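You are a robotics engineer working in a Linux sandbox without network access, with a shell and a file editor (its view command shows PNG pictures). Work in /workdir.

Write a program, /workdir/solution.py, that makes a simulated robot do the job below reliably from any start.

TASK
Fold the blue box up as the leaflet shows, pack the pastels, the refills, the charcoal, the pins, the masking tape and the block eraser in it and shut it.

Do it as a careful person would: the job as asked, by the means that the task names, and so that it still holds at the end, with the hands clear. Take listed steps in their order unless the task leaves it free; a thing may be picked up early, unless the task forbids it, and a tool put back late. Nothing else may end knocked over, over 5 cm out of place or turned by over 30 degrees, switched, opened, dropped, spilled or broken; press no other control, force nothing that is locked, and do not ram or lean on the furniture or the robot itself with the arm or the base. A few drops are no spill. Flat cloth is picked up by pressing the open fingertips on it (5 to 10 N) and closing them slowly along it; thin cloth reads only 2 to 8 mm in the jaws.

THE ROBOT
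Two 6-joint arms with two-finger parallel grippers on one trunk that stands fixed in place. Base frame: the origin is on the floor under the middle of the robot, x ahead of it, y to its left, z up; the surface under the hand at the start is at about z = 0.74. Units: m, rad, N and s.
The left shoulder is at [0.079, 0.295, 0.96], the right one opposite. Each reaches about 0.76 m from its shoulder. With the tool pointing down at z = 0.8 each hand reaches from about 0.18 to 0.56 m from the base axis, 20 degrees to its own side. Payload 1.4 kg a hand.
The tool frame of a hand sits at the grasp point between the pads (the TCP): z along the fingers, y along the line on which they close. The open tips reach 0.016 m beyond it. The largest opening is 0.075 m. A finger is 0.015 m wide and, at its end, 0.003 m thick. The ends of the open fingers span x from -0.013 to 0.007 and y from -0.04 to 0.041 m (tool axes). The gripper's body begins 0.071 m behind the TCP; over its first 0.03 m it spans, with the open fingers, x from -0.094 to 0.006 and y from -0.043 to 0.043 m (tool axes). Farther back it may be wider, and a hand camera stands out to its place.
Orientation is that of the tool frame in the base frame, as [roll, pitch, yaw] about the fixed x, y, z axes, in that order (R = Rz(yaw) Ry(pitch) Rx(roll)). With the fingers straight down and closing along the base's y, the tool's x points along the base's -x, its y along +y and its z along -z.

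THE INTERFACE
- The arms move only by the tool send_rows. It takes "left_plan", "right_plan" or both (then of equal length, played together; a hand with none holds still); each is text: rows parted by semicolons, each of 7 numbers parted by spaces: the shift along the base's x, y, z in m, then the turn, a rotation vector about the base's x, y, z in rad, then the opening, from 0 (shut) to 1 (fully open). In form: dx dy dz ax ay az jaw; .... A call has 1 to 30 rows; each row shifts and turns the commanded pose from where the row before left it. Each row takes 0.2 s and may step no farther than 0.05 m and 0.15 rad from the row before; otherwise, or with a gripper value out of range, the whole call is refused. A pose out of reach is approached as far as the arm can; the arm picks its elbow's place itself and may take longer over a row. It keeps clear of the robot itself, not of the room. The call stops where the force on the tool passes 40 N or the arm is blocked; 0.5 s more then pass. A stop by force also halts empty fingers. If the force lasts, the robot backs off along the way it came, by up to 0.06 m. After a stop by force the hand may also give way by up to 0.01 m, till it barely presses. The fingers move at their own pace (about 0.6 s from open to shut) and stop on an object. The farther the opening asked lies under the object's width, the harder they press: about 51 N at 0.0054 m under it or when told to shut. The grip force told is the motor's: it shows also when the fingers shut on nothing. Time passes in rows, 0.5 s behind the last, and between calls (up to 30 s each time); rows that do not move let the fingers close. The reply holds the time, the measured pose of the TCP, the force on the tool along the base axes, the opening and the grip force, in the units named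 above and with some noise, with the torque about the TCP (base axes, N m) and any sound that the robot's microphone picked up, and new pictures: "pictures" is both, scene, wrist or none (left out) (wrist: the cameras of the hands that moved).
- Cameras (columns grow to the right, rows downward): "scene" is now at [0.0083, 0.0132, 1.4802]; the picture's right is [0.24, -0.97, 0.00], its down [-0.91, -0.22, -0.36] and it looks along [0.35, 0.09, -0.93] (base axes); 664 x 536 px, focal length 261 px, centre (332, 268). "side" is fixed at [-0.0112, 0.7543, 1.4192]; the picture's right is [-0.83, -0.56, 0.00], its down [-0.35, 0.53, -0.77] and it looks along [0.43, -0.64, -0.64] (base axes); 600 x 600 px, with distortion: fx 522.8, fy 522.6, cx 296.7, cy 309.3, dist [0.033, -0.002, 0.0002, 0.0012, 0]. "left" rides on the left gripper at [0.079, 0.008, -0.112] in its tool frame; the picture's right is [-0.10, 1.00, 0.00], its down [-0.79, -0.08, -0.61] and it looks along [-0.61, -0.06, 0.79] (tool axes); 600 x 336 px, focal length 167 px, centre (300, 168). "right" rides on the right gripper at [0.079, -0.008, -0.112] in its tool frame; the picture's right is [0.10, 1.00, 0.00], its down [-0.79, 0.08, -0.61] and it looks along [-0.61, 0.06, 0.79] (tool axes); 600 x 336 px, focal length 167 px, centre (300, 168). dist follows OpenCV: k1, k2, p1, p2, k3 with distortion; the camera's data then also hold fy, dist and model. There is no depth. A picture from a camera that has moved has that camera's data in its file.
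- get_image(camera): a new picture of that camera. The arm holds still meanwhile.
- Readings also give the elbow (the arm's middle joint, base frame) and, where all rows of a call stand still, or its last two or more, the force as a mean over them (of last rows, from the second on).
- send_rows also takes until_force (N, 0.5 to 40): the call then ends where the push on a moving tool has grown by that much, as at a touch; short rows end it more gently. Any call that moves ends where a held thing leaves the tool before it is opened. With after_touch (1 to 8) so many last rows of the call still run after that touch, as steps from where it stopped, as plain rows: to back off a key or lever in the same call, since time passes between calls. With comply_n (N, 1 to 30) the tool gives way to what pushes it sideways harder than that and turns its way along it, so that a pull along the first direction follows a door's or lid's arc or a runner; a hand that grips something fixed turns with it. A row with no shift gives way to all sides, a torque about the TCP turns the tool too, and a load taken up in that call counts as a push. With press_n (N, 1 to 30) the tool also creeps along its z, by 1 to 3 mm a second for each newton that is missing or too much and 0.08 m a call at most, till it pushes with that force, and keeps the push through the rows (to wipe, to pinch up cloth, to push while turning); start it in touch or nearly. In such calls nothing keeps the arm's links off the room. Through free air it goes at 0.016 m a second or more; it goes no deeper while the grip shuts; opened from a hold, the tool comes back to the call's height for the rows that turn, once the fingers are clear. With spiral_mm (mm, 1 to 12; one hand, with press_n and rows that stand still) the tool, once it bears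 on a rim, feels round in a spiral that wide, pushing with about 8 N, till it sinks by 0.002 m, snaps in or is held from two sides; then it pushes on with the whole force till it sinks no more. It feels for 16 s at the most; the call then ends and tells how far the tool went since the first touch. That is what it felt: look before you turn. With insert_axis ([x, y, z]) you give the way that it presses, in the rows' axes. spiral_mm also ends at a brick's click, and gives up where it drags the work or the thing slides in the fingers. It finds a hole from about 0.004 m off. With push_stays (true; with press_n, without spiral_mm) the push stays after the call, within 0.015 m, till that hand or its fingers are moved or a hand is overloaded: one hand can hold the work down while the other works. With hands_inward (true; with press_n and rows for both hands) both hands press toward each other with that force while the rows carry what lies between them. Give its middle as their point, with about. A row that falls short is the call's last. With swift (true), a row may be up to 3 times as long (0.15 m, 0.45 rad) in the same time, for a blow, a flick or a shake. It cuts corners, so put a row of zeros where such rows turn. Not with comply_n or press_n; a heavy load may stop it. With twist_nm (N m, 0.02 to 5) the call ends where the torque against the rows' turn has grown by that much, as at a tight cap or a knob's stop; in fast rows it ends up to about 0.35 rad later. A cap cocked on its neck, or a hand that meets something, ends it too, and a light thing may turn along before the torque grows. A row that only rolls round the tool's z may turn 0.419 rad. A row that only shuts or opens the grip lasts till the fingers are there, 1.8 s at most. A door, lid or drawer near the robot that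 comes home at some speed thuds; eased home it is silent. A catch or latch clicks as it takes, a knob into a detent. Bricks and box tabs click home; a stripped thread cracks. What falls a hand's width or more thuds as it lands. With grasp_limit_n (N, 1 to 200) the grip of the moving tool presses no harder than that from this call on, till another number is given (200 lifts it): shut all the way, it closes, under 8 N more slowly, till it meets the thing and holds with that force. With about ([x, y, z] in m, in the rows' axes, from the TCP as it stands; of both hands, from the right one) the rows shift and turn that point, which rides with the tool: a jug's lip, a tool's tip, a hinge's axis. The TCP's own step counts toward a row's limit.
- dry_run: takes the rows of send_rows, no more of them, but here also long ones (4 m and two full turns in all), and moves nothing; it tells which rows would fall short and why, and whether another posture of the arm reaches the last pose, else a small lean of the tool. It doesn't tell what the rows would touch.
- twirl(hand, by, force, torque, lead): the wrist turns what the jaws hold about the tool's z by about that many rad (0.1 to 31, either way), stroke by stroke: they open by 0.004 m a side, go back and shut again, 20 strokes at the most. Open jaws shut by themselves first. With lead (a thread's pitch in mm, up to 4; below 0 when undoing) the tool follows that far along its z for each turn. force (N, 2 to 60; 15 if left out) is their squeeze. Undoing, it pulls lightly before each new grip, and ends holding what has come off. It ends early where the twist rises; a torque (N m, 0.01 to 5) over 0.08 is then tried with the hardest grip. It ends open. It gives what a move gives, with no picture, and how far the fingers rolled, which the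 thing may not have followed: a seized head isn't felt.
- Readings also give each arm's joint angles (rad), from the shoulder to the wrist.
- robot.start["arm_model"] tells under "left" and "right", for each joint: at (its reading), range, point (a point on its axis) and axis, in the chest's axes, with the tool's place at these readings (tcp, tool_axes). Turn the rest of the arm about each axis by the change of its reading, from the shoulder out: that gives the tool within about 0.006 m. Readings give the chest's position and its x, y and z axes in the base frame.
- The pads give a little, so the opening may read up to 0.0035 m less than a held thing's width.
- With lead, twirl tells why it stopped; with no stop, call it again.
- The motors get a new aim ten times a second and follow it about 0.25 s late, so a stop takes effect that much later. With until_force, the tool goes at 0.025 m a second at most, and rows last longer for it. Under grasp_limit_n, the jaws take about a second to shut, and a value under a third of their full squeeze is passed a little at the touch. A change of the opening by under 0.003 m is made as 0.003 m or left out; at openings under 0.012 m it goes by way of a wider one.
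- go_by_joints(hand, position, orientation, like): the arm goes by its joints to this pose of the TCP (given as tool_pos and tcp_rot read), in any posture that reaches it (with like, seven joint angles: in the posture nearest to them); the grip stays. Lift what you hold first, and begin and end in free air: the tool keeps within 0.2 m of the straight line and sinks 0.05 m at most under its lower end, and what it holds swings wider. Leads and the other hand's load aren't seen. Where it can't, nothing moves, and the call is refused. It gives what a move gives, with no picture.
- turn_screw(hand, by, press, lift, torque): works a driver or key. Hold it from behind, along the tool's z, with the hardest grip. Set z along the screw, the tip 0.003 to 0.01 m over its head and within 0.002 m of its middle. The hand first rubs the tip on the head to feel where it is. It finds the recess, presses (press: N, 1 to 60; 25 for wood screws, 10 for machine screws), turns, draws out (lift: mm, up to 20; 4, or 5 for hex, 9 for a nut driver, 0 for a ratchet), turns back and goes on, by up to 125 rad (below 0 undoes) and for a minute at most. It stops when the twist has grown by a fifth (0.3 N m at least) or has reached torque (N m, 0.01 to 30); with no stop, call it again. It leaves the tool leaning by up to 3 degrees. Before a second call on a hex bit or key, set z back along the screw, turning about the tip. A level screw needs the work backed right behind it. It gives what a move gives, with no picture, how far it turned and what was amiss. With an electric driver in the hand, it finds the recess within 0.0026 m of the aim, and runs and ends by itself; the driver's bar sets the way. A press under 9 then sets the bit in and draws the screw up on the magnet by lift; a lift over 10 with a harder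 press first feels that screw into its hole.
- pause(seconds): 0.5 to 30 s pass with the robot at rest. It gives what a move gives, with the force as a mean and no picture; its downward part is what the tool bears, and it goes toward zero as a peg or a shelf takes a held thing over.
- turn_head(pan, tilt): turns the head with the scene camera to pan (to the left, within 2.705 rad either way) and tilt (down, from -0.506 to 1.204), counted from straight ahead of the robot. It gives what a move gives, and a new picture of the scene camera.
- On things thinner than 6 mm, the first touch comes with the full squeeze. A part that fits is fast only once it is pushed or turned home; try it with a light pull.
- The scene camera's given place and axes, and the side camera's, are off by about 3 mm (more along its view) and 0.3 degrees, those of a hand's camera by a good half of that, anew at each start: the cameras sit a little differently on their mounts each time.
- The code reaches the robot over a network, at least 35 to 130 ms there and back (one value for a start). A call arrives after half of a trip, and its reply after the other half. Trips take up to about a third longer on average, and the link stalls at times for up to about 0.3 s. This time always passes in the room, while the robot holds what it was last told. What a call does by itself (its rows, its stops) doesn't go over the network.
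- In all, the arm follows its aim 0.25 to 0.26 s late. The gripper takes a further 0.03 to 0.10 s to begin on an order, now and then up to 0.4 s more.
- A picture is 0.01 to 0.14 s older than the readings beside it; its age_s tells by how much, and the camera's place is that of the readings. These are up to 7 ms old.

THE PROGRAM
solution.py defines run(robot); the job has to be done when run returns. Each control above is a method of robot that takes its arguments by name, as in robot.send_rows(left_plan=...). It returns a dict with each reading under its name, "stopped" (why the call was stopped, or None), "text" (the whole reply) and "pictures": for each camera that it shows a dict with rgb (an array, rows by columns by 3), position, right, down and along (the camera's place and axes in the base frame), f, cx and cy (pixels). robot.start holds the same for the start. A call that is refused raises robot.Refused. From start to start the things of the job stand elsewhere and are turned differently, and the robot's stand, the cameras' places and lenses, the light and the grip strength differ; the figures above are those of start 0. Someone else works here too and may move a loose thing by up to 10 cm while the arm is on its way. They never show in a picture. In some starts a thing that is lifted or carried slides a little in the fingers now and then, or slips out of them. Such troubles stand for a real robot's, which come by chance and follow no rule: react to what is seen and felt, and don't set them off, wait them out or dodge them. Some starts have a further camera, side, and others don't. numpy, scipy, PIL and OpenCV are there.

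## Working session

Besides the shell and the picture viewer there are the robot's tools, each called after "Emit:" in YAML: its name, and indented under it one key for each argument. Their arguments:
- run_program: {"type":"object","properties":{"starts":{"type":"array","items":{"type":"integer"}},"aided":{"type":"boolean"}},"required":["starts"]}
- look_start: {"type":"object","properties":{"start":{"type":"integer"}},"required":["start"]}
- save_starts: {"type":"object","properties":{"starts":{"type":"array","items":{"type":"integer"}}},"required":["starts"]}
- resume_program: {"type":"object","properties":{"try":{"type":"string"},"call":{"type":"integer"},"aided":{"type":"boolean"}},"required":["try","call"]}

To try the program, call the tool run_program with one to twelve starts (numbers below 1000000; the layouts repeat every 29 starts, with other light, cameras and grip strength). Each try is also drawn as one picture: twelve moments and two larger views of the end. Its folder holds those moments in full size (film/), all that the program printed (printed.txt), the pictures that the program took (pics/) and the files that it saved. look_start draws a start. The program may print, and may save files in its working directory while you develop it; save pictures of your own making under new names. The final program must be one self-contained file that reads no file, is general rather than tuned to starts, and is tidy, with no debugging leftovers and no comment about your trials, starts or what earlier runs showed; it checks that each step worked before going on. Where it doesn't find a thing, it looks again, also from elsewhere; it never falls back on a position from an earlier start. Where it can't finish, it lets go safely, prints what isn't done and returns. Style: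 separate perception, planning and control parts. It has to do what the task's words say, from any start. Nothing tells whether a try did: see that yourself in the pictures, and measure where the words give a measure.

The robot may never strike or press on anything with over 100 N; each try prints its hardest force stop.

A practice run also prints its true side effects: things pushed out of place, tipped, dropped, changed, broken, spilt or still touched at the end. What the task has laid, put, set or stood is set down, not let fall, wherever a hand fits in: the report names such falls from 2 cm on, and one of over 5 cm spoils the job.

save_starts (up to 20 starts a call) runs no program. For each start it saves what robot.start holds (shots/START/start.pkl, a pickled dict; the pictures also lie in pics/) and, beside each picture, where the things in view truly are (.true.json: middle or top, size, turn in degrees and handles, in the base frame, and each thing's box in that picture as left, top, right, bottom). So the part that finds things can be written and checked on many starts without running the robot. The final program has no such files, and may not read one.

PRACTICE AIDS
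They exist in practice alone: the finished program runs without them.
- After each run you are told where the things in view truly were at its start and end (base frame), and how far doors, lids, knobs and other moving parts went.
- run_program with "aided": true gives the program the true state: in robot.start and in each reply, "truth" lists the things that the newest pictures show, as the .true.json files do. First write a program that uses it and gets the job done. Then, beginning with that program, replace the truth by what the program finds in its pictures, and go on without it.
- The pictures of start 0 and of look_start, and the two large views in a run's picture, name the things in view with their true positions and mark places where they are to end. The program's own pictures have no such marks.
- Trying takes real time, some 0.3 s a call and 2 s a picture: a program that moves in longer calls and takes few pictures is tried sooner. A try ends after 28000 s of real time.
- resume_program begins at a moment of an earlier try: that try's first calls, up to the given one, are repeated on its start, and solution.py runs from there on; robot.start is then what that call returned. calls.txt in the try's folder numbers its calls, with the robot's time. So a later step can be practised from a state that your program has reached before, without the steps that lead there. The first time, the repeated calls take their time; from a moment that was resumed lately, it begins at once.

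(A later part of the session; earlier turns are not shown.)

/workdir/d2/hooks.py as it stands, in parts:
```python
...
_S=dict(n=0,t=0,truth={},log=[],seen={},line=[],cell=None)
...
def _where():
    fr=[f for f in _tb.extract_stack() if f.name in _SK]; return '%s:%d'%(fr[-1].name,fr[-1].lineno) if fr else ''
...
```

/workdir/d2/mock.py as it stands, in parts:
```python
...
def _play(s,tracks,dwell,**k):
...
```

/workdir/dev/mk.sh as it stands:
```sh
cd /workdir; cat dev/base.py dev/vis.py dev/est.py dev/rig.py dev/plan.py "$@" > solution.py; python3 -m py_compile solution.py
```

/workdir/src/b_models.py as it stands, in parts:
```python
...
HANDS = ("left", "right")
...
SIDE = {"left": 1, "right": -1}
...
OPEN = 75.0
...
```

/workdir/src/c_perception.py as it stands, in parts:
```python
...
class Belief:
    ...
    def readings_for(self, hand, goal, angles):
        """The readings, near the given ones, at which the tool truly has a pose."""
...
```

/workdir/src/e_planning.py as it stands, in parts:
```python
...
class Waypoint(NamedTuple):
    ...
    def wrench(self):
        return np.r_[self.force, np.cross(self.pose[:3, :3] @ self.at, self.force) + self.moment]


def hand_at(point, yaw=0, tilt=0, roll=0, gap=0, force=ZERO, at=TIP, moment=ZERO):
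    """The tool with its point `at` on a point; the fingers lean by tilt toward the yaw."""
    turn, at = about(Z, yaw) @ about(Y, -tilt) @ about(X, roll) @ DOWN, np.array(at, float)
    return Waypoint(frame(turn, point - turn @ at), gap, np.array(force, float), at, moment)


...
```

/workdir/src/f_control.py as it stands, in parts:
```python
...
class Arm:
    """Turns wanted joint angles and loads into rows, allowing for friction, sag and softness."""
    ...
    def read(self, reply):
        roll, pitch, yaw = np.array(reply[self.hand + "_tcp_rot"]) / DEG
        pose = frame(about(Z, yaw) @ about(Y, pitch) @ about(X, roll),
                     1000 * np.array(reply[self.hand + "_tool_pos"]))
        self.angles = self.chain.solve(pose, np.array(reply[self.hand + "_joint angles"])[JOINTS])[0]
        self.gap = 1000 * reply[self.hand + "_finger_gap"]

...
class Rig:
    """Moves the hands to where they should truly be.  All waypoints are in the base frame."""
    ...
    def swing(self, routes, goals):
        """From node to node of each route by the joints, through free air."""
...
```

```bash
cd /workdir; sed -n 470,739p src/e_planning.py; cat d2/hooks.py; cat d2/tr.sh
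```

```text
    def pressing(self):
        return [(self.spanning(90, 81, 5, 5, 1, brace=4), self.on_flap(81, 100, 5, 12)),
                (self.spanning(90, 84, 5, 0, 1), self.pointing((-85, 62))),
                (self.spanning(90, 90, 9, 0, 1), self.pointing((-95, 70)))]

    def _pairs(self):
        return ([(self.start(), self.holding())] + self.raising()[::4] + self.handing_over()[2::2]
                + [(self.lowering()[-1][0], right) for right in self.withdrawing()]
                + self.tucking()[3::2] + self.pressing()[::2])

    def keys(self):
        return [left for left, _ in self._pairs()]

    def partner_keys(self):
        return [right for _, right in self._pairs()]


def lid_ways(kind, angles, tilts):
    return [kind("left", abs(tilt - tilts[0]) / 2, angles["back"], angles["lid"], angles["flap"], tilt)
            for tilt in tilts]


def pinches(name, angle):
    stride = PANELS[name].width / 4 if name in SIDES else 15
    return [Pinch(hand, 2 * abs(k) + 44 - roll, name, angle, k * stride, sense, roll)
            for hand in HANDS for k in (0, -1, 1) for sense in (1, -1) for roll in (44, 37)]


def sweeps(name, angle, peak):
    stride = PANELS[name].width / 4 if name in SIDES else 15
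    return [Sweep(hand, abs(k) + tilt / 10, name, angle, k * stride, sense, tilt, peak)
            for hand in HANDS for k in (0, -1, 1) for sense in (1, -1) for tilt in (0, 12, 25)]


def ear_turns(name, angle, peak):
    angle = max(angle, 0)
    return [EarTurn(hand, lead / 8, name, angle, angle + lead, peak)
            for hand in HANDS for lead in range(0, 49, 8)]


def cracks(angles):
    return [Crack(hand, tilt / 2, angles, -15, tilt) for hand in HANDS for tilt in (0, 10)]


def tucks(angles):
    return [Tuck(hand, abs(tilt - 10) / 4, angles, -8, tilt) for hand in HANDS for tilt in (10, 0, 20)]


def grips_to_slide(box):
    names = ["front"] if is_locked(box.angles) else [side for side in SIDES if box.angles[side] > 65]
    if not names:
        return [Drag("left", abs(offset + 30) / 20, offset, -box.yaw / 2) for offset in (-60, -30, 0, 30)]
    return [WallGrip(hand, abs(offset) / 20 + tilt / 10, name, offset, sense, tilt)
            for name in names for hand in HANDS for offset in (0, -35, 35) for sense in (1, -1)
            for tilt in (0, 15)]


def is_locked(angles):
    return angles["front"] > 83 and angles["top"] + angles["inner"] > 165


# ---- room ----------------------------------------------------------------------------

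AMPLE = 20          # clearance beyond which more is no better
NO_ROOM = -99.0


def slabs(shapes):
    """The panels that stand off the table in any of these shapes: (frames, centres, half sizes)."""
    found = []
    for angles in shapes:
        for name, fold in panel_frames(angles).items():
            if fold[2, 2] < 0.98 or fold[2, 3] > 6 or name == "flap":
                corners = np.array(PANELS[name].outline)
                found.append((invert(fold), np.r_[corners.min(0) + corners.max(0), CARD] / 2,
                              np.r_[np.ptp(corners, axis=0), CARD] / 2))
    return found


def off_card(points, found, radii=0):
    return np.min([(length(np.maximum(abs(apply(fold, points) - centre) - half, 0)) - radii).min(-1)
                   for fold, centre, half in found], axis=0)


def off_trunk(balls):
    """From the platform that carries the arms."""
    return (length(np.maximum(balls[..., [0, 2]] - (170, 868), 0)) - RADII).min(-1)


def apart(balls, others):
    squares = ((balls ** 2).sum(-1)[..., None] + (others ** 2).sum(-1)[..., None, :]
               - 2 * balls @ others.swapaxes(-1, -2))
    return (np.sqrt(abs(squares)) - RADII - RADII[:, None]).min((-1, -2))


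def reach(chain, poses, gaps):
    """The room that an arm has at each of these poses, and its balls."""
    angles, miss = chain.solve(poses)
    balls = arm_balls(chain, angles, gaps)
    room = np.minimum(150 * chain.slack(angles), off_trunk(balls) + 4)
    return np.where(miss < 0.5, room, NO_ROOM), balls


def poses_of(waypoints):
    return np.array([w.pose for w in waypoints]), np.array([w.gap for w in waypoints], float)


@dataclass
class Plan:
    score: float = NO_ROOM
    room: float = NO_ROOM
    box: Box = None             # where the box has to lie
    way: Way = None
    hold: Waypoint = None       # of the other hand, which presses the box on the table
    grip: Way = None            # by which the box is slid there


class Planner:
    """Chooses where the box lies, which hand does what, and how the arms get there."""
    STATION = np.array([375, -75, 0])

    def __init__(self, belief, ground):
        self.chains = {hand: belief.true_chain(hand) for hand in HANDS}
        self.box, self.ground = belief.box, ground

    def arrange(self, ways, shapes=(), spots=(), press=0, stay=False):
        """The best of these ways, with a hold on one of the spots if there are any."""
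        best = self._best([self.box], [None], [0], ways, shapes, spots, press)
        if stay or best.room >= 12:
            return best
        moved = self._best(*self._places(), ways, shapes, spots, press)
        return max(best, moved, key=lambda plan: plan.score)

    def _best(self, boxes, grips, costs, ways, shapes, spots, press):
        best = Plan()
        if not boxes:
            return best
        places = np.array([box.pose for box in boxes])
        rooms, balls = zip(*(self._room_of(way, places) for way in ways))
        rooms = np.minimum(rooms, AMPLE)
        charges = np.add.outer([way.cost for way in ways], costs)
        holds = self._holds(spots, press, shapes) if len(spots) else None
        reached = {}
        for flat in np.argsort(charges - rooms, axis=None)[:400]:
            w, p = np.unravel_index(flat, rooms.shape)
            room, hold, charge = rooms[w, p], None, charges[w, p]
            if room - charge <= best.score:
                break
            if holds:
                key = (OTHER[ways[w].hand], p)
                if key not in reached:
                    reached[key] = self._reach_holds(key[0], places[p], holds, shapes)
                own, own_balls, index = reached[key]
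                if not len(index):
                    continue
                own = np.minimum(own, apart(own_balls[:, None], balls[w][p]).min(1) - 6).clip(None, room)
                choice = np.argmax(own - holds[1][index])
                room, hold, charge = own[choice], holds[0][index[choice]], charge + holds[1][index[choice]]
            if room - charge > best.score:
                best = Plan(room - charge, room, boxes[p], ways[w], hold, grips[p])
        return best

    def _room_of(self, way, places):
        poses, gaps = poses_of(way.keys())
        room, balls = reach(self.chains[way.hand], places[:, None] @ poses, gaps)
        if way.partner_keys():
            others, other_gaps = poses_of(way.partner_keys())
            other, other_balls = reach(self.chains[OTHER[way.hand]], places[:, None] @ others, other_gaps)
            room = np.min([room, other, apart(balls, other_balls) - 6], axis=0)
        room = room.min(1)
        points = np.vstack([apply(pose, finger_points(gap, side, (0, 20)))
                            for pose, gap in zip(poses, gaps) for side in (1, -1)])
        for low, spare in ((points[points[:, 2] < 8], 8), (points[points[:, 2] < 26], 24)):
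            room = np.minimum(room, self.ground.room(apply(places, low)).min(1, initial=AMPLE) + spare)
        footing, brinks = (apply(places, points)[..., 0] - self.ground.edge
                           for points in (way.footing(), way.brinks()))
        return np.c_[room, 1.5 * np.c_[footing, abs(brinks)] - 6].min(1), balls

    @staticmethod
    def _holds(spots, press, shapes):
        """Waypoints that press on the spots, what each costs, and its room among the panels."""
        choices = lattice(range(len(spots)), range(-140, 141, 20), (0, 12, 22, 32, 42))
        holds = [hand_at(np.r_[spots[int(k)], CARD], yaw, tilt, 0, 15, -press * Z, TIP_CORNER)
                 for k, yaw, tilt in choices]
        room = 2 * off_card(apply(poses_of(holds)[0], hand_points(15)), slabs(shapes)) + 4
        keep = room > 8
        return list(itertools.compress(holds, keep)), (choices @ [0.4, 0, 0.05])[keep], room[keep]

    def _reach_holds(self, hand, place, holds, shapes):
        poses = poses_of(holds[0])[0]
        room, balls = reach(self.chains[hand], place @ poses, 15)
        index = np.flatnonzero((room > 4) & (apply(place @ poses, TIP)[:, 0] > self.ground.edge + 15))
        if not len(index):
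            return room[index], balls[index], index
        above = reach(self.chains[hand], frame(origin=HOVER * Z) @ place @ poses[index], 15)[0]
        links = off_card(apply(invert(place), balls[index, 8:]), slabs(shapes), RADII[8:])
        return np.min([room[index], holds[2][index], above + 6, 2 * links + 4], axis=0), balls[index], index

    def _places(self):
        """Where the box can be slid to: the boxes, the grips for it, and what each costs."""
        here = np.array([self.box.x, self.box.y, self.box.yaw])
        places = lattice(range(335, 476, 10), range(-195, 76, 15), range(-32, 33, 8))
        outline = mark_places(self.box.placed(0, 0, 0), np.arange(0, len(MARK_PANEL), 3))[0] - TABLE * Z
        outline = outline[outline[:, 2] < 24]
        least = min(8, self.ground.room(apply(self.box.pose, outline)).min() - 2)
        for share in (1, 0.5, 0.25, 0.75):
            poses = np.array([self.box.placed(*(here + share * (place - here))).pose for place in places])
            points = apply(poses.reshape(-1, 4, 4), outline)
            places = places[(self.ground.room(points).min(1) >= (8 if share == 1 else least))
                            & (points[..., 0].max(1) < self.ground.limit + 5)
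                            & (places[:, 0] > self.ground.edge + 65)]
        boxes = [self.box.placed(*place) for place in places]
        poses = np.array([box.pose for box in [self.box] + boxes])
        grips = [grip for grip in grips_to_slide(self.box) if self._room_of(grip, poses[:1])[0][0] > 4]
        if not grips or not boxes:
            return [], [], []
        rooms = np.array([self._room_of(grip, poses)[0] for grip in grips])
        rooms = np.minimum(rooms[:, 1:], rooms[:, :1]).clip(None, AMPLE)
        choice = (rooms - [[grip.cost] for grip in grips]).argmax(0)
        costs = 3 + length((places - self.STATION) * [1, 1, 3]) / 25
        good = np.flatnonzero(rooms[choice, np.arange(len(boxes))] > 4)
        return [boxes[k] for k in good], [grips[choice[k]] for k in good], costs[good]

    def route(self, hand, postures, goal, gap):
        """Joint angles by way of which an arm gets to a goal through free air."""
        chain, start = self.chains[hand], postures[hand][0]
        other = arm_balls(self.chains[OTHER[hand]], *postures[OTHER[hand]])
        found, body = slabs([self.box.angles]), hand_points(max(gap, postures[hand][1]))
        to_box, parked = invert(self.box.pose), chain.solve(PARKED[hand].pose)[0]

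        def room(angles):
            points, balls = apply(to_box @ chain.forward(angles)[0], body), arm_balls(chain, angles, gap)
            return np.min([off_card(points, found), off_card(apply(to_box, balls[:, 8:]), found, RADII[8:]),
                           points[..., 2].min(-1) - 25, off_trunk(balls), apart(balls, other),
                           200 * chain.slack(angles) + 5])

        def raised(angles, by):
            return chain.solve(frame(origin=by * Z) @ chain.forward(angles)[0], angles)[0]

        def worth(nodes):
            path = np.vstack([np.linspace(a, b, 14) for a, b in zip([start] + nodes, nodes)])
            return min(room(path) + 2, room(np.array([start, goal])), AMPLE) - len(nodes)

        lifts = [([], [])] + [([raised(start, by)], [raised(goal, by)]) for by in (50, 110)]
        return max((up + via + down + [goal] for via in ([], [parked]) for up, down in lifts), key=worth)

    def lookouts(self, names, cameras):
        """For each hand that can: (worth, hand, waypoint) from which the creases' angles show best."""
        columns = [3 + CREASES.index(name) for name in names]
        carried = np.flatnonzero(CARRIED[MARK_PANEL][:, np.array(columns) - 3].any(1))
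        target = mark_places(self.box, carried)[0].mean(0)
        found, to_box, results = slabs([self.box.angles]), invert(self.box.pose), []
        for hand, (camera, free) in cameras.items():
            chain = self.chains[hand]
            choices = lattice((-50, -25, 0, 25, 50), (0, 20, 40), (45, 85))
            points = [hand_at(target, chain.bearing(target) + turn, tilt, gap=OPEN, at=(12, 0, TIP[2] + off))
                      for turn, tilt, off in choices]
            points = [w.shifted(z=max(0, TABLE + HOVER - apply(w.pose, TIP)[2])) for w in points]
            poses = poses_of(points)[0]
            usable = ((reach(chain, poses, OPEN)[0] > 12)
                      & (off_card(apply(to_box @ poses, hand_points(OPEN)), found) > 20))
            ranked = []
            for waypoint in itertools.compress(points, usable):
                seeing = replace(camera, pose=waypoint.pose @ camera.pose)
                marks = visible_marks(seeing, free, self.box)
                slopes = mark_slopes(seeing, self.box, marks.index, marks.normal)[2][:, columns]
                ranked.append((np.log((slopes ** 2).sum(0) + 0.01).mean(), hand, waypoint))
            results += [max(ranked, key=lambda entry: entry[0])] if ranked else []
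        return sorted(results, key=lambda entry: -entry[0])



# ---- development hooks
import pickle as _pk, time as _tm, traceback as _tb
_TN={'near':'left side','far':'right side','front':'front wall','top':'wall top','inner':'inner wall','back':'back wall','lid':'lid','flap':'lid flap'}
for _n,_m in(('near','left'),('far','right')): _TN.update({_n+' front ear':_m+' front ear',_n+' back ear':_m+' back ear',_n+' wing':_m+' lid wing'})
_S=dict(n=0,t=0,truth={},log=[],seen={},line=[],cell=None)
def _ab(n): return ''.join(w[0] for w in n.split()) if ' ' in n else n[:3]
def _say(*a):
    with open('trace.txt','a') as f: print('#%d'%_S['n'],*a,file=f)
_call=Rig.call
def call(s,control,**a):
    r=_call(s,control,**a); _S['n']+=1; _S['t']=r.get('time_s',_S['t']); _S['F']={h:r[h+'_ft_force'] for h in HANDS} if 'left_ft_force' in r else _S.get('F')
    if r.get('truth'): _S['truth']={t['name']:t for t in r['truth']}
    if r.get('heard'): _say('HEARD',r['heard'])
    if r.get('stopped'): _say('STOP',_where(),r['stopped'][:100])
    if any('out of reach' in k for k in r): _say('SHORT',_where(),[(k,r[k]) for k in r if 'out of reach' in k],len(str(a.get('left_plan') or a.get('right_plan')).split(';')),'rows; apart %.0f'%apart(*(arm_balls(s.belief.chains[h],*s.postures()[h]) for h in HANDS)),[s.arms[h].angles.round(3).tolist() for h in HANDS])
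    return r
Rig.call=call
def _where():
    fr=[f for f in _tb.extract_stack() if f.name in _SK]; return '%s:%d'%(fr[-1].name,fr[-1].lineno) if fr else ''
_SK='drag slide pinch_up sweep_over turn_ear crack_strip tuck_strip hold_front_wall lift_lid push_lid_up close_lid prepare measure get_ready let_go unhold fetch stow pack'.split()
def _tru(n): return _S['truth'].get('blue box '+_TN[n],{}).get('now')
def _cmp(cell,names):
    b=cell.box; t=_S['truth'].get('blue box'); o='box %.0f,%.0f,%.0f'%(b.x,b.y,b.yaw)
    if t: o+=' (err %.1f,%.1f,%.1f%s)'%(b.x-t['centre'][0]*1e3,b.y-t['centre'][1]*1e3,wrap(b.yaw-t['yaw'],180),' tilt %d'%t['tilt'] if t.get('tilt') else '')
    for n in CREASES:
        x=_tru(n)
        if n in names or x is not None and abs(x-b.angles[n])>5: o+=' %s%s=%.0f'%('' if n in names else '!',_ab(n),b.angles[n])+('' if x is None else '/%.0f'%x)
    return o
_view=Workcell.view
def view(s,name):
    pic=s.rig.call('get_image',camera=name)['pictures'][name]; v=View(name,pic,s.belief,s.rig.postures()); v.rec=dict(name=name,pic=pic,post=s.rig.postures(),n=_S['n'],truth=_S['truth'],tag=_where(),mean=s.belief.mean.copy()); _S['log'].append(v.rec); return v
Workcell.view=view
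_obs=Workcell.observe
def observe(s,views,**o):
    pre=(s.belief.mean.copy(),s.belief.cover.astype(np.float64)); fit=_obs(s,views,**o); R=o.get('ranges') or {}
    views[-1].rec.update(pre=pre,opts=o,count=len(views),fit=fit.values,post_mean=s.belief.mean.copy())
    _say('  see',_where(),'+'.join(v.name[0] for v in views),'%d/%d'%(fit.found.sum(),len(fit.found)),_cmp(s,R),' '.join('s%.2f'%fit.support(n) for n in R)); return fit
Workcell.observe=observe
_arr=Planner.arrange
def arrange(s,ways,*a,**k):
    p=_arr(s,ways,*a,**k); w=p.way
    _say(type(ways[0]).__name__,getattr(ways[0],'name',''),'room %.0f'%p.room,w and ' '.join('%s=%s'%(k,v if k=='hand' else round(float(v))) for k,v in vars(w).items() if k in('hand','offset','sense','tilt','first','roll','peak')),'' if not p.hold else 'hold %.0f,%.0f'%tuple(apply(p.hold.pose,TIP_CORNER)[:2]),'' if not p.grip else '-> %.0f,%.0f,%.0f by %s'%(p.box.x,p.box.y,p.box.yaw,type(p.grip).__name__)); return p
Planner.arrange=arrange
def _dump(o):
    if type(o).__name__ in('Workcell','Rig','Arm','Chain','Belief','Ground','Camera','Box','Spot','Item'): return('@',type(o).__name__,_dump({k:v for k,v in o.__dict__.items() if k!='robot'}))
    if type(o).__name__=='Waypoint': return('@w',tuple(o))
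    if isinstance(o,dict): return{k:_dump(v) for k,v in o.items()}
    if type(o) in(list,tuple): return type(o)(_dump(v) for v in o)
    return o
def _load(o):
    if isinstance(o,tuple) and o and isinstance(o[0],str) and o[0]=='@w': return Waypoint(*o[1])
    if isinstance(o,tuple) and o and isinstance(o[0],str) and o[0]=='@': x=object.__new__(globals()[o[1]]); x.__dict__.update(_load(o[2])); return x
    if isinstance(o,dict): return{k:_load(v) for k,v in o.items()}
    if type(o) in(list,tuple): return type(o)(_load(v) for v in o)
    return o
_STATES={}
def _mark(cell): _STATES[_S['n']]=_pk.dumps((_S['step'],_dump(cell)))
_att=attempt
def attempt(cell,ranges,skill,*a):
    _mark(cell); n0=_S['n']
    def wrapped(cell,*a):
        try: skill(cell,*a)
        except Trouble as e: _say('TROUBLE',type(e).__name__,str(e)[:80]); _S['line'].append('[%s %s]'%(type(e).__name__,str(e)[:60])); raise
    r=_att(cell,ranges,wrapped,*a)
    _say('=> @%d'%n0,skill.__name__,a,_cmp(cell,ranges))
    _S['line'].append(skill.__name__[:2]+':'+','.join('%.0f'%cell.box.angles[n]+('' if _tru(n) is None or abs(_tru(n)-cell.box.angles[n])<3 else '/%.0f'%_tru(n)) for n in ranges))
    if AID: cell.belief.expect_angles({n:_tru(n) for n in CREASES if _tru(n) is not None and abs(_tru(n)-cell.box.angles[n])>4},1.5)
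    return r
_go=Rig.move
def move(s,paths,**o):
    try: _go(s,paths,**o)
    finally:
        w=_where(); cell=_S['cell']; F=_S['F']
        if w.split(':')[0] in WATCH:
            for cam in CAMS:
                cam={'w':list(paths)[0],'o':OTHER[list(paths)[0]]}.get(cam,cam); _S['log'].append(dict(name=cam,pic=s.call('get_image',camera=cam)['pictures'][cam],n=_S['n'],truth=_S['truth'],tag=w,watch=1))
            t=_S['truth']; b=t.get('blue box'); to=invert(cell.box.pose); out=''
            for h in paths:
                a=s.arms[h]; out+=' |%s '%h[0]+' '.join('%.0f,%.0f,%.1f'%tuple(apply(to@s.tool(h),[-1.5,k*a.gap/2,16.5])) for k in((1,-1) if a.gap>2 else (0,)))+' g%.1f'%a.gap+' F%.0f,%.0f,%.0f'%tuple(F[h])
            if b: out+=' |box %.0f,%.0f,%.0f y%.0f t%.0f'%(*np.array(b['centre'])*1e3,b['yaw'],b.get('tilt',0))
            ch={n:_tru(n) for n in CREASES if _tru(n) is not None and abs(_tru(n)-_S['seen'].get(n,0))>0.9}; _S['seen'].update(ch)
            _say('    ',w,out,' '.join('%s=%.0f'%(_ab(n),x) for n,x in ch.items()))
Rig.move=move
AID=False; WATCH=(); CAMS=('w',); RESUME=None; UNTIL=99; SKIP=()
def run(robot):
    t0=_tm.process_time(); first=0
    try:
        if RESUME:
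            first,d=_pk.loads(_pk.load(open('/workdir/runs/%s/states.pkl'%RESUME[0],'rb'))[RESUME[1]]); cell=_S['cell']=_load(d); cell.rig.robot=robot; _S['n']=RESUME[1]
            for h in HANDS: cell.rig.arms[h].chain=cell.belief.chains[h]
            cell.rig.belief=cell.belief
            if len(RESUME)>2: first=RESUME[2]
        else: cell=_S['cell']=Workcell(robot); cell.get_ready()
        for k,st in enumerate(STEPS):
            if k<first or k>UNTIL or k in SKIP: continue
            _S['step']=k; _say('STEP',k,st[0]); _S['line'].append('| %d@%d'%(k,_S['n'])); _mark(cell)
            if not st[1](cell,*st[2:]): _S['line'].append('FAILED'); break
        else: _S['step']=min(UNTIL,k)+1; _mark(cell); _S['line'].append('| END@%d'%_S['n'])
        cell.park(*HANDS)
    except (Trouble,Unfinished) as e: _S['line'].append('STOPPED %r'%e); cell.let_go()
    except Exception: print(_tb.format_exc()[-900:])
    finally:
        print(' '.join(_S['line']),'t=%.0f cpu=%.0f'%(_S['t'],_tm.process_time()-t0)); _pk.dump(_STATES,open('states.pkl','wb')); _pk.dump(_S['log'],open('log.pkl','wb'))
# tr.sh run from to [grep]
awk -v a=$2 -v b=$3 '{n=substr($1,2)+0} n>=a&&n<=b' /workdir/runs/$1/trace.txt | sed 's/  */ /g; s/_strip//; s/pinch_up/pi/; s/measure:[0-9]*/meas/; s/\.0\b//g' | grep -E "${4:-.}" | cut -c1-${W:-210}
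```

```bash
cd /workdir; python3 - <<'E'
s=open('d2/hooks.py').read()
s=s.replace("AID=False; WATCH","""_ls=Arm.learn_sag
def learn_sag(s):
    _S.setdefault('sag',[]).append((s.hand,_S['n'],_where(),s.angles.copy(),s.commanded.copy(),s.expected.copy(),s.aimed.copy(),s.sag.copy(),s.wanted.copy(),s.wrench.copy())); _ls(s)
Arm.learn_sag=learn_sag
AID=False; WATCH""")
s=s.replace("_pk.dump(_S['log'],open('log.pkl','wb'))","_pk.dump(_S['log'],open('log.pkl','wb')); _pk.dump(_S.get('sag'),open('sag.pkl','wb'))")
open('d2/hooks.py','w').write(s)
E
cat d2/mk.sh; bash d2/tr.sh 066_start0 280 345; bash d2/mk.sh "AID=True; UNTIL=4; RESUME=('066_start0',289); WATCH=('turn_ear',); CAMS=('w',); SKIP=()"
```

```text
# mk.sh ["python settings"] : development build;  mk.sh final : the program itself
cd /workdir; python3 - "$1" <<'P'
import glob,sys
s='\n\n\n'.join(open(f).read().strip('\n') for f in sorted(glob.glob('src/[a-z]_*.py')))+'\n'
if sys.argv[1]!='final': s+=open('d2/hooks.py').read()+sys.argv[1].replace('\\n','\n')+'\n'
open('solution.py','w').write(s); compile(s,'solution.py','exec')
P
#289 see meas l 127/129 box 339,-21,5 (err -6.6,2.3,-0.3) nfe=84/84 s0.87
#289 => @269 turn_ear ('near front ear', 146) box 339,-21,5 (err -6.6,2.3,-0.3) nfe=84/84
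#289 STEP 4 turn in the far front ear
#289 EarTurn far front ear room 20 hand=right first=0 peak=146 hold 0,100 
#291 see prepare:2035 l 205/209 box 339,-20,5 (err -6.6,2.7,-0) 
#296 see turn_ear:2080 r 148/165 box 338,-21,5 (err -7.7,2,-0.1) 
#310 see meas r 148/154 box 337,-21,5 (err -9,2,-0) ffe=-6/-6 s0.84
#310 => @289 turn_ear ('far front ear', 146) box 337,-21,5 (err -9,2,-0) ffe=-6/-6
#310 EarTurn far front ear room 20 hand=right first=0 peak=152 hold 0,100 
#313 see prepare:2035 l 177/177 box 338,-22,5 (err -7.8,1.5,-0.2) 
#318 see turn_ear:2080 r 165/182 box 338,-22,5 (err -7.7,0.6,0) 
#332 see meas r 143/147 box 338,-21,5 (err -7.9,1.9,-0.1) ffe=-6/-6 s0.89
#332 => @310 turn_ear ('far front ear', 152) box 338,-21,5 (err -7.9,1.9,-0.1) ffe=-6/-6
#332 EarTurn far front ear room 20 hand=right first=0 peak=158 hold 0,150 
#335 see prepare:2035 l 140/150 box 340,-20,5 (err -6.4,2.7,-0.2) 
#340 see turn_ear:2080 r 151/171 box 339,-22,5 (err -7.3,1.2,-0) 
```

Emit:
resume_program:
  try: "066_start0"
  call: 289
  aided: true

```text
start 0: the program ran to its end; ended at 682 s after 87 calls; force stops 0; side effects: none; picture: runs/067_start0/film.png
truly, at the start (base frame, m): blue box middle [0.448, -0.008, 0.741], turned 14.0 degrees; pastels middle [0.371, 0.411, 0.753], turned -77.0 degrees; blue box inside top [0.448, -0.006, 0.743], turned 14.0 degrees; refills middle [0.54, -0.273, 0.753], turned 94.0 degrees; charcoal middle [0.455, 0.424, 0.753], turned -87.0 degrees; pins middle [0.455, -0.273, 0.753], turned 84.0 degrees; masking tape middle [0.539, 0.437, 0.754], turned -78.0 degrees; block eraser middle [0.37, -0.273, 0.753], turned 93.0 degrees; blue box lid flap middle [0.381, 0.262, 0.741], turned to 0.0 degrees (shut 90.0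, open 0.0); blue box left lid wing middle [0.295, 0.153, 0.741], turned to 0.0 degrees (shut 90.0, open 0.0); blue box lid middle [0.402, 0.177, 0.741], turned to 0.0 degrees (shut 90.0, open 0.0); blue box back wall middle [0.424, 0.087, 0.741], turned to -0.0 degrees (shut 90.0, open 0.0); blue box left back ear middle [0.308, 0.057, 0.741], turned to 0.0 degrees (shut 90.0, open 0.0); blue box right lid wing middle [0.508, 0.206, 0.741], turned to 0.0 degrees (shut 90.0, open 0.0); blue box right back ear middle [0.541, 0.115, 0.741], turned to 0.0 degrees (shut 90.0, open 0.0); cork pad middle [0.455, -0.273, 0.742], turned 90.0 degrees
truly, at the end (base frame, m): blue box middle [0.356, -0.024, 0.742], turned 8.0 degrees; pastels middle [0.371, 0.411, 0.753], turned -77.0 degrees; blue box inside top [0.355, -0.022, 0.743], turned 8.0 degrees; refills middle [0.54, -0.273, 0.753], turned 94.0 degrees; charcoal middle [0.455, 0.424, 0.753], turned -87.0 degrees; pins middle [0.455, -0.273, 0.753], turned 84.0 degrees; masking tape middle [0.539, 0.437, 0.754], turned -78.0 degrees; block eraser middle [0.37, -0.273, 0.753], turned 93.0 degrees; blue box lid flap middle [0.317, 0.252, 0.742], turned to 0.2 degrees (shut 90.0, open 0.0); felt pad middle [0.455, 0.424, 0.742], turned -81.0 degrees; cork pad middle [0.455, -0.273, 0.742], turned 90.0 degrees; blue box left lid wing middle [0.22, 0.153, 0.742], turned to 0.2 degrees (shut 90.0, open 0.0); blue box lid middle [0.329, 0.165, 0.741], turned to 0.0 degrees (shut 90.0, open 0.0); blue box inner wall middle [0.376, -0.172, 0.749], turned to 18.8 degrees (shut 90.0, open 0.0); blue box right lid wing middle [0.438, 0.183, 0.742], turned to 0.5 degrees (shut 90.0, open 0.0); blue box wall top middle [0.373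, -0.147, 0.742], turned to -0.8 degrees (shut 90.0, open 0.0)
truly, parts that move: blue box lid flap turns from 90 (shut) to 0 (open) degrees: 0 at the start, 0 to 0.2 on the way, 0.2 at the end; blue box left lid wing turns from 90 (shut) to 0 (open) degrees: 0 at the start, 0 to 0.3 on the way, 0.2 at the end; blue box lid turns from 90 (shut) to 0 (open) degrees: 0 at the start, 0 to 0.6 on the way, 0 at the end; blue box back wall turns from 90 (shut) to 0 (open) degrees: -0 at the start, -0.7 to 0.7 on the way, -0.1 at the end; blue box left back ear turns from 90 (shut) to 0 (open) degrees: 0 at the start, -20.1 to 0.1 on the way, -5.8 at the end; blue box right lid wing turns from 90 (shut) to 0 (open) degrees: 0 at the start, 0 to 0.5 on the way, 0.5 at the end; blue box right back ear turns from 90 (shut) to 0 (open) degrees: 0 at the start, -18.7 to 0.3 on the way, -4.6 at the end; blue box left front ear turns from 90 (shut) to 0 (open) degrees: -0 at the start, -19.7 to 145.6 on the way, 83.8 at the end
| 4@289 tu:-6 tu:-7 [Trouble right hand out of reach, approached as far as the arm can] tu:-6 FAILED t=682 cpu=5
```

```bash
cd /workdir; bash d2/tr.sh 067_start0 280 345; cat > d2/wp.py <<'E'
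# wp.py run from to [cam] [scale] : sheet of watched pictures
import sys,pickle,numpy as np,cv2
L=pickle.load(open('/workdir/runs/%s/log.pkl'%sys.argv[1],'rb')); a,b=int(sys.argv[2]),int(sys.argv[3]); cam=sys.argv[4] if len(sys.argv)>4 else ''
crop=eval(sys.argv[5]) if len(sys.argv)>5 else None; cols=int(sys.argv[6]) if len(sys.argv)>6 else 3
ims=[]
for r in L:
    if a<=r['n']<=b and (cam in('','all') or r['name'][0]==cam[0] and (r['name']==cam or len(cam)==1)):
        im=np.ascontiguousarray(r['pic']['rgb'][...,::-1])
        if r['name'] in('left','right'): im=im[::-1,::-1]
        if crop: im=im[crop[1]:crop[3],crop[0]:crop[2]]
        im=cv2.resize(im,(1200//cols,int(1200//cols*im.shape[0]/im.shape[1])),interpolation=cv2.INTER_CUBIC); cv2.putText(im,'%d %s'%(r['n'],r['tag'][-12:]),(3,14),0,.45,(0,255,255),1); ims.append(im)
h=max(i.shape[0] for i in ims); ims=[np.pad(i,((0,h-i.shape[0]),(0,0),(0,0))) for i in ims]
while len(ims)%cols: ims.append(ims[0]*0)
cv2.imwrite('/workdir/tmp/w.png',np.vstack([np.hstack(ims[i:i+cols]) for i in range(0,len(ims),cols)])); print(len(ims))
E
python3 d2/wp.py 067_start0 295 312 r "(150,20,450,260)"
```

```text
#289 STEP 4 turn in the far front ear
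#289 EarTurn far front ear room 20 hand=right first=0 peak=146 hold 0,100 
#291 see prepare:2035 l 195/201 box 339,-21,5 (err -6.8,2.4,-0) 
#296 see turn_ear:2080 r 159/175 box 338,-21,5 (err -8,1.6,-0.1) 
#298 turn_ear:2081 |r 78,-114,54.6 112,-114,54.7 g33.7 F-4,-1,1 |l 0,116,0.3 10,104,0.1 g15.1 F-0,2,24 |box 346,-23,741 y5 t0 inn=19 nbe=-6 ffe=-3 fbe=-5
#300 turn_ear:2081 |r 77,-113,55.8 110,-113,55.4 g33.7 F-7,-4,0 |box 346,-23,741 y5 t0 
#302 turn_ear:2082 |r 74,-115,17.3 107,-116,16.7 g33.5 F-2,0,4 |l 0,115,0.3 10,104,0.1 g15.1 F-1,2,23 |box 346,-23,742 y5 t0 ffe=-8
#304 turn_ear:2082 |r 77,-115,16.3 111,-115,15.9 g33.3 F-9,-5,2 |box 346,-23,742 y5 t1 ffe=-10
#306 turn_ear:2083 |r 103,-109,14.1 g0 F7,4,-3 |l 0,116,0.3 10,104,0.1 g15.1 F-1,2,24 |box 346,-23,741 y5 t0 ffe=-6
#309 turn_ear:2084 |r 80,-33,14.2 g0 F1,2,-2 |l 0,115,0.3 10,104,0.1 g15.1 F0,2,24 |box 346,-23,741 y5 t0 far=68
#311 turn_ear:2085 |r 62,-68,15.1 g0 F2,1,0 |l 0,115,0.3 10,104,0.1 g15.1 F-0,2,25 |box 346,-23,741 y5 t0 
#313 turn_ear:2086 |r 61,-57,70.4 62,-79,70 g21.9 F1,0,-2 |l 0,115,0.3 10,104,0.1 g15.1 F-0,1,24 |box 346,-23,741 y5 t0 
#318 see meas r 145/151 box 337,-21,5 (err -8.9,1.9,-0.1) ffe=-6/-6 s0.83
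#318 => @289 turn_ear ('far front ear', 146) box 337,-21,5 (err -8.9,1.9,-0.1) ffe=-6/-6
#318 EarTurn far front ear room 20 hand=right first=0 peak=152 hold 0,100 
#321 see prepare:2035 l 175/176 box 338,-22,5 (err -8.2,0.9,-0.2) 
#326 see turn_ear:2080 r 155/173 box 338,-23,5 (err -7.6,0.4,-0) 
#328 turn_ear:2081 |r 80,-114,54.5 114,-114,54.6 g34.2 F-0,-0,1 |l -5,118,0.2 8,111,0 g15 F-2,1,26 |box 346,-23,741 y5 t0 
#330 turn_ear:2081 |r 77,-113,56 111,-113,55.6 g34.2 F-6,-4,-1 |box 346,-23,741 y5 t0 
#332 turn_ear:2082 |r 74,-117,17.4 108,-117,16.8 g34 F-2,-1,6 |l -5,118,0.2 8,111,0 g15 F-1,1,26 |box 346,-23,742 y5 t0 ffe=-9
#334 turn_ear:2082 |r 75,-116,17.2 109,-116,16.7 g33.8 F-6,-3,4 |box 346,-23,742 y5 t0 
#336 turn_ear:2083 |r 104,-107,14.4 g0 F-5,-2,2 |l -5,118,0.3 8,110,0.1 g15 F-1,1,26 |box 346,-23,741 y5 t0 far=66
#339 turn_ear:2084 |r 83,-28,15 g0 F3,2,-2 |l -5,118,0.4 8,110,0.2 g15 F-0,2,24 |box 346,-23,741 y5 t0 far=68 ffe=-6
#341 turn_ear:2085 |r 59,-67,14.7 g0 F-5,-3,0 |l -5,118,0.4 8,110,0.2 g15 F-0,2,25 |box 346,-23,741 y5 t0 
#343 turn_ear:2086 |r 62,-55,70.8 63,-77,70.1 g21.9 F0,1,-3 |l -5,118,0.4 8,110,0.2 g15 F-1,1,25 |box 346,-23,741 y5 t0 
9
```

View /workdir/tmp/w.png

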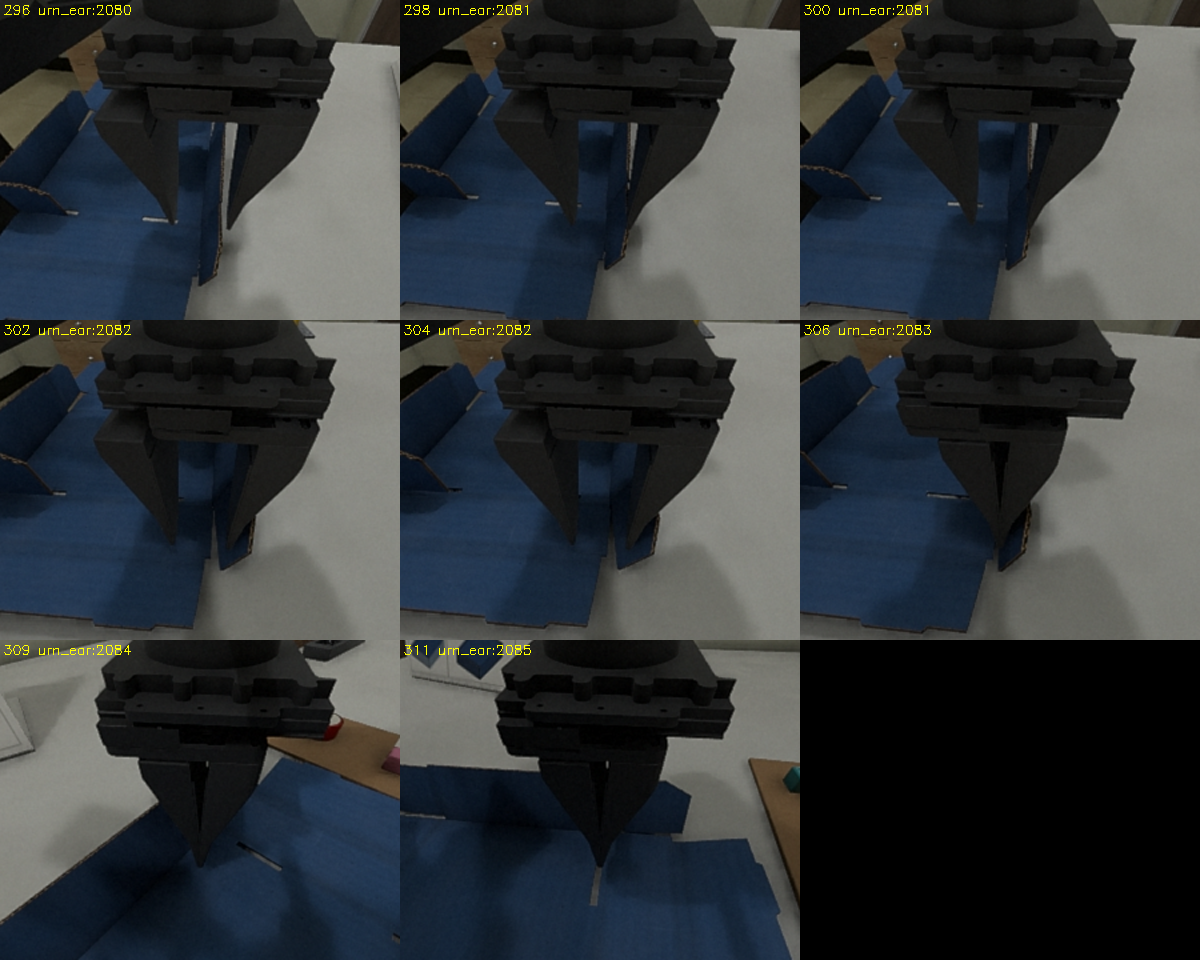

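```bash
cd /workdir; cat > d2/sag.py <<'E'
import sys,pickle,numpy as np
np.set_printoptions(precision=1,suppress=True,linewidth=200)
P=np.array([1.2, 4.8, 3.3, 14, 11.5, 10.5])/1e3
for hand in('left','right'):
  for h,n,w,ang,cmd,exp,aim,sag,want,wr in pickle.load(open('/workdir/runs/%s/sag.pkl'%sys.argv[1],'rb')):
    if h==hand: print(h[0],n,w[:14].ljust(14),'cmd-q',' '.join('%6.1f'%x for x in 1e3*(cmd-ang)),'| dir',' '.join('%4.1f'%x for x in (aim-sag-exp)/P),'| err',' '.join('%5.1f'%x for x in 1e3*(ang-want)))
E
python3 d2/sag.py 067_start0
```

```text
l 290 prepare:2035   cmd-q   -4.1   -6.9    4.4   -3.7    1.4    7.3 | dir -1.0 -1.0  1.0 -1.0  0.9  1.0 | err   1.6  -0.1   1.8 -11.2  17.0   5.7
l 292 prepare:2035   cmd-q   -4.1    5.6    1.2   -9.9  -10.0    3.0 | dir  1.0  1.0  1.0 -1.0 -1.0  1.0 | err   2.8  -2.9   3.8   2.8  -4.5   6.0
l 293 prepare:2035   cmd-q   -4.1    7.0   -4.2   -4.3    6.4  -17.7 | dir -1.0  1.0 -1.0 -1.0  1.0 -1.0 | err  -1.6  -2.2  -0.0  -4.7   5.2   1.5
l 316 measure:1954   cmd-q   -2.5   -3.4   -5.0    7.2    1.9  -14.2 | dir -1.0 -1.0 -1.0  1.0  1.0 -1.0 | err  -2.0   0.2   0.8  15.1   6.1  -3.1
l 320 prepare:2035   cmd-q   -3.5   -2.8    6.6   -6.6   -4.1    3.7 | dir  1.0  1.0  1.0 -1.0 -1.0  1.0 | err   2.8   9.0  -4.8  -9.7 -15.2   2.2
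l 322 prepare:2035   cmd-q   -5.0    0.3    0.6   -4.2    3.9  -15.6 | dir  1.0  1.0  1.0 -1.0  1.0 -0.8 | err   2.2  -0.4   4.5  -5.3  10.5   1.1
l 323 prepare:2035   cmd-q   -6.5   -2.8   -0.9   11.1  -12.5  -15.4 | dir -1.0  0.4 -1.0  1.0 -1.0 -0.8 | err  -0.2  -0.4  -3.7  11.2  -3.5   0.7
l 346 measure:1954   cmd-q   -5.1    0.1   -7.8    9.8   -2.8  -14.5 | dir -1.0 -1.0 -1.0  1.0  0.4 -1.0 | err  -1.5  -9.5   5.8   4.6   4.9  -2.8
l 350 prepare:2035   cmd-q   -4.3   -0.9    4.8   -3.7    2.8  -17.1 | dir  1.0  1.0  1.0 -1.0 -0.8 -1.0 | err   1.2   7.8  -4.2 -13.2 -16.8   1.8
l 352 prepare:2035   cmd-q   -3.1   -3.0    7.4   -9.2   11.2  -16.2 | dir -1.0  1.0  1.0 -1.0  1.0 -1.0 | err  -3.2   4.4  -3.9   1.6   6.8  -0.4
l 353 prepare:2035   cmd-q   -2.9  -12.5    8.0   -6.0   -5.7   -2.3 | dir  1.0 -1.0  1.0 -1.0 -1.0  0.3 | err   1.2   1.2  -1.8  -2.7  -4.0  -0.5
l 373 let_go:1912    cmd-q   17.0   95.9 -127.9   92.1   42.6   27.4 | dir -1.0 -1.0 -1.0  1.0  1.0  1.0 | err -21.9 -108.0 128.8 -70.9 -26.5 -22.6
r 295 turn_ear:2080  cmd-q    0.7    3.2    1.9  -11.5   -4.8  -12.5 | dir  1.0  1.0 -1.0 -1.0 -1.0 -1.0 | err   5.8   3.5  -4.7 -10.0 -11.3   5.5
r 298 turn_ear:2081  cmd-q   -0.2   11.0   -7.3   -5.8   10.1  -11.4 | dir -1.0  1.0  1.0 -1.0  1.0 -1.0 | err   0.2  -6.8  14.4  -8.6   4.7   0.5
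r 300 turn_ear:2081  cmd-q   -2.3    9.3   -8.7    5.7  -12.5   -2.7 | dir -1.0  1.0 -1.0  1.0 -1.0 -0.4 | err   2.4  -0.3  -0.9  13.9   1.0  -1.5
r 302 turn_ear:2082  cmd-q   -2.6   14.1   -9.2  -34.5  -10.3   -0.6 | dir -1.0  1.0  1.0 -1.0 -0.8  1.0 | err   0.7  -4.9   6.8  16.4   2.0  11.6
r 304 turn_ear:2082  cmd-q    0.2    9.0   -8.1  -46.4  -13.6  -22.3 | dir -0.9  1.0 -1.0 -1.0 -1.0 -1.0 | err  -1.8   3.7  -5.7  16.8   0.7   4.2
r 314 unhold:1893    cmd-q    0.6   -2.0    2.6    2.9    3.5   -9.0 | dir -1.0 -1.0  1.0  1.0  1.0 -1.0 | err  -1.2   2.5  -5.8 -16.3   6.1 -12.0
r 317 measure:1955   cmd-q    0.9    8.5   -5.6   -9.5   -5.9    7.6 | dir  1.0  1.0 -1.0 -1.0 -1.0  1.0 | err   1.7  -0.2  -0.1 -20.5 -10.4   0.8
r 319 prepare:2035   cmd-q    3.3   -4.6    6.8   -1.2    2.0   -8.5 | dir -1.0 -1.0  1.0  1.0  1.0 -1.0 | err  -4.3   3.4  -5.9  13.6   9.9  -4.7
r 325 turn_ear:2080  cmd-q   -1.3    7.6   -1.9   -9.8   -5.1   -8.3 | dir  1.0  1.0 -1.0 -1.0 -1.0 -1.0 | err   5.7  -1.5   0.4 -15.4 -12.2  -1.6
r 328 turn_ear:2081  cmd-q   -0.7    8.2    0.2   -9.0    9.8   -8.4 | dir -1.0  1.0  1.0 -1.0  1.0 -1.0 | err  -1.3  -1.1   4.6  -5.4   4.4  -0.4
r 330 turn_ear:2081  cmd-q   -1.4    4.2    1.9    1.1  -10.9    1.1 | dir  1.0  1.0 -1.0  1.0 -1.0  0.3 | err   2.5   2.5  -6.9  16.3  -0.9   3.3
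r 332 turn_ear:2082  cmd-q   -2.9    8.1    2.9  -44.2    1.2  -13.1 | dir -1.0  1.0  1.0 -1.0  0.7 -1.0 | err  -0.3  -2.8   3.5  22.2   6.5   1.8
r 334 turn_ear:2082  cmd-q   -1.9   11.7   -8.4  -51.8  -18.3  -13.8 | dir -1.0  1.0 -1.0 -1.0 -1.0 -1.0 | err  -1.2  -4.4   5.7  14.3   1.9   1.3
r 344 unhold:1893    cmd-q    5.1    1.9   -2.8    4.0    0.9   -3.6 | dir -1.0 -1.0  1.0  1.0  0.5 -1.0 | err  -7.3  -1.1   2.8 -23.6  -2.1  -9.8
r 347 measure:1955   cmd-q   -3.2    7.3   -2.6  -14.6    8.4    0.7 | dir  1.0  1.0  1.0 -1.0  1.0  1.0 | err   8.4   3.9   0.6 -16.4  -2.1  13.8
r 349 prepare:2035   cmd-q    1.4   -0.1   -4.8    6.3   -8.4   -8.5 | dir -1.0 -1.0 -1.0  1.0 -1.0 -1.0 | err  -4.4  -1.1  -4.2   2.1  -6.8  -7.7
r 355 turn_ear:2080  cmd-q   -3.3   15.7  -20.6    3.0   -2.9  -13.4 | dir  1.0  1.0 -1.0 -1.0 -1.0 -1.0 | err   5.7  -6.5  14.6 -24.0  -7.6   2.6
r 358 turn_ear:2081  cmd-q   -3.6   16.8  -16.9    1.2    9.3  -14.7 | dir -1.0  1.0  1.0 -1.0  1.0 -1.0 | err  -0.3  -3.1   7.2  -5.4   8.5   2.1
r 360 turn_ear:2081  cmd-q   -2.3    9.2   -9.8    8.3  -10.8  -14.6 | dir  0.5  1.0 -1.0  1.0 -1.0 -1.0 | err  -0.0   6.7 -11.5  19.3  -0.3   0.5
r 362 turn_ear:2082  cmd-q   -2.9   10.8   -3.4  -38.1   -1.6   -9.2 | dir  0.6  1.0  1.0 -1.0  0.3 -0.3 | err   0.5   0.4  -3.3  24.2   4.8   2.5
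r 364 turn_ear:2082  cmd-q   -2.8    5.5   -3.6  -47.9  -16.1  -17.6 | dir -0.7 -0.3  1.0 -1.0 -1.0 -1.0 | err  -1.0  -0.5  -0.8  17.0   1.6   1.5
r 374 measure:1955   cmd-q   -6.2  -12.3   20.7  -24.9  -12.2  -21.3 | dir -1.0 -1.0  1.0 -1.0 -1.0 -1.0 | err   2.6  14.2 -24.5 -17.9  -3.5   4.2
r 376                cmd-q  -10.1  -13.2   12.4   -7.3   14.0   -9.1 | dir -1.0 -1.0 -1.0  1.0  1.0  1.0 | err   4.7   5.2  -5.7   5.0  -4.2  10.0
```

```bash
cd /workdir; cat > tmp/x1.py <<'E'
def run(robot):
    rig=Rig(robot); Arm.PLAY=np.zeros(6); out=[]
    for pt,tilt in(((330,230,900),10),((480,200,900),25)):
        goals={h:hand_at(np.array(pt)*[1,SIDE[h],1],-15*SIDE[h],tilt,gap=OPEN) for h in HANDS}
        q={h:rig.readings_for(h,goals[h].pose) for h in HANDS}
        rig.swing({h:[q[h]] for h in HANDS},goals)
        for d,n,dw in((0.1,1,1),(0.04,1,1),(0.06,6,1),(0.06,2,10)):
            E={h:[] for h in HANDS}
            for s in(1,-1,1,-1):
                v=s*d*np.array([.5,.5,.5,1,1,1])
                rig._play({h:[(q[h]-v,OPEN,np.zeros(6))]*3+[(q[h]-v*(1-k/n),OPEN,np.zeros(6)) for k in range(1,n+1)] for h in HANDS},dw)
                for h in HANDS: E[h].append(rig.arms[h].commanded-rig.arms[h].angles)
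            out.append(' | '.join(' '.join('%4.1f'%x for x in 1e3*(np.array(E[h])*[[1],[-1],[1],[-1]]).mean(0))+' ~%.1f'%(1e3*abs(np.array(E[h][:2])-E[h][2:]).max()) for h in HANDS))
    open('trace.txt','w').write('\n'.join(out)+'\n')
E
bash d2/mk.sh "$(cat tmp/x1.py)"
```

```text
Traceback (most recent call last):
  File "<stdin>", line 4, in <module>
  File "solution.py", line 2420
    open('trace.txt','w').write('
                                ^
SyntaxError: unterminated string literal (detected at line 2420)
```

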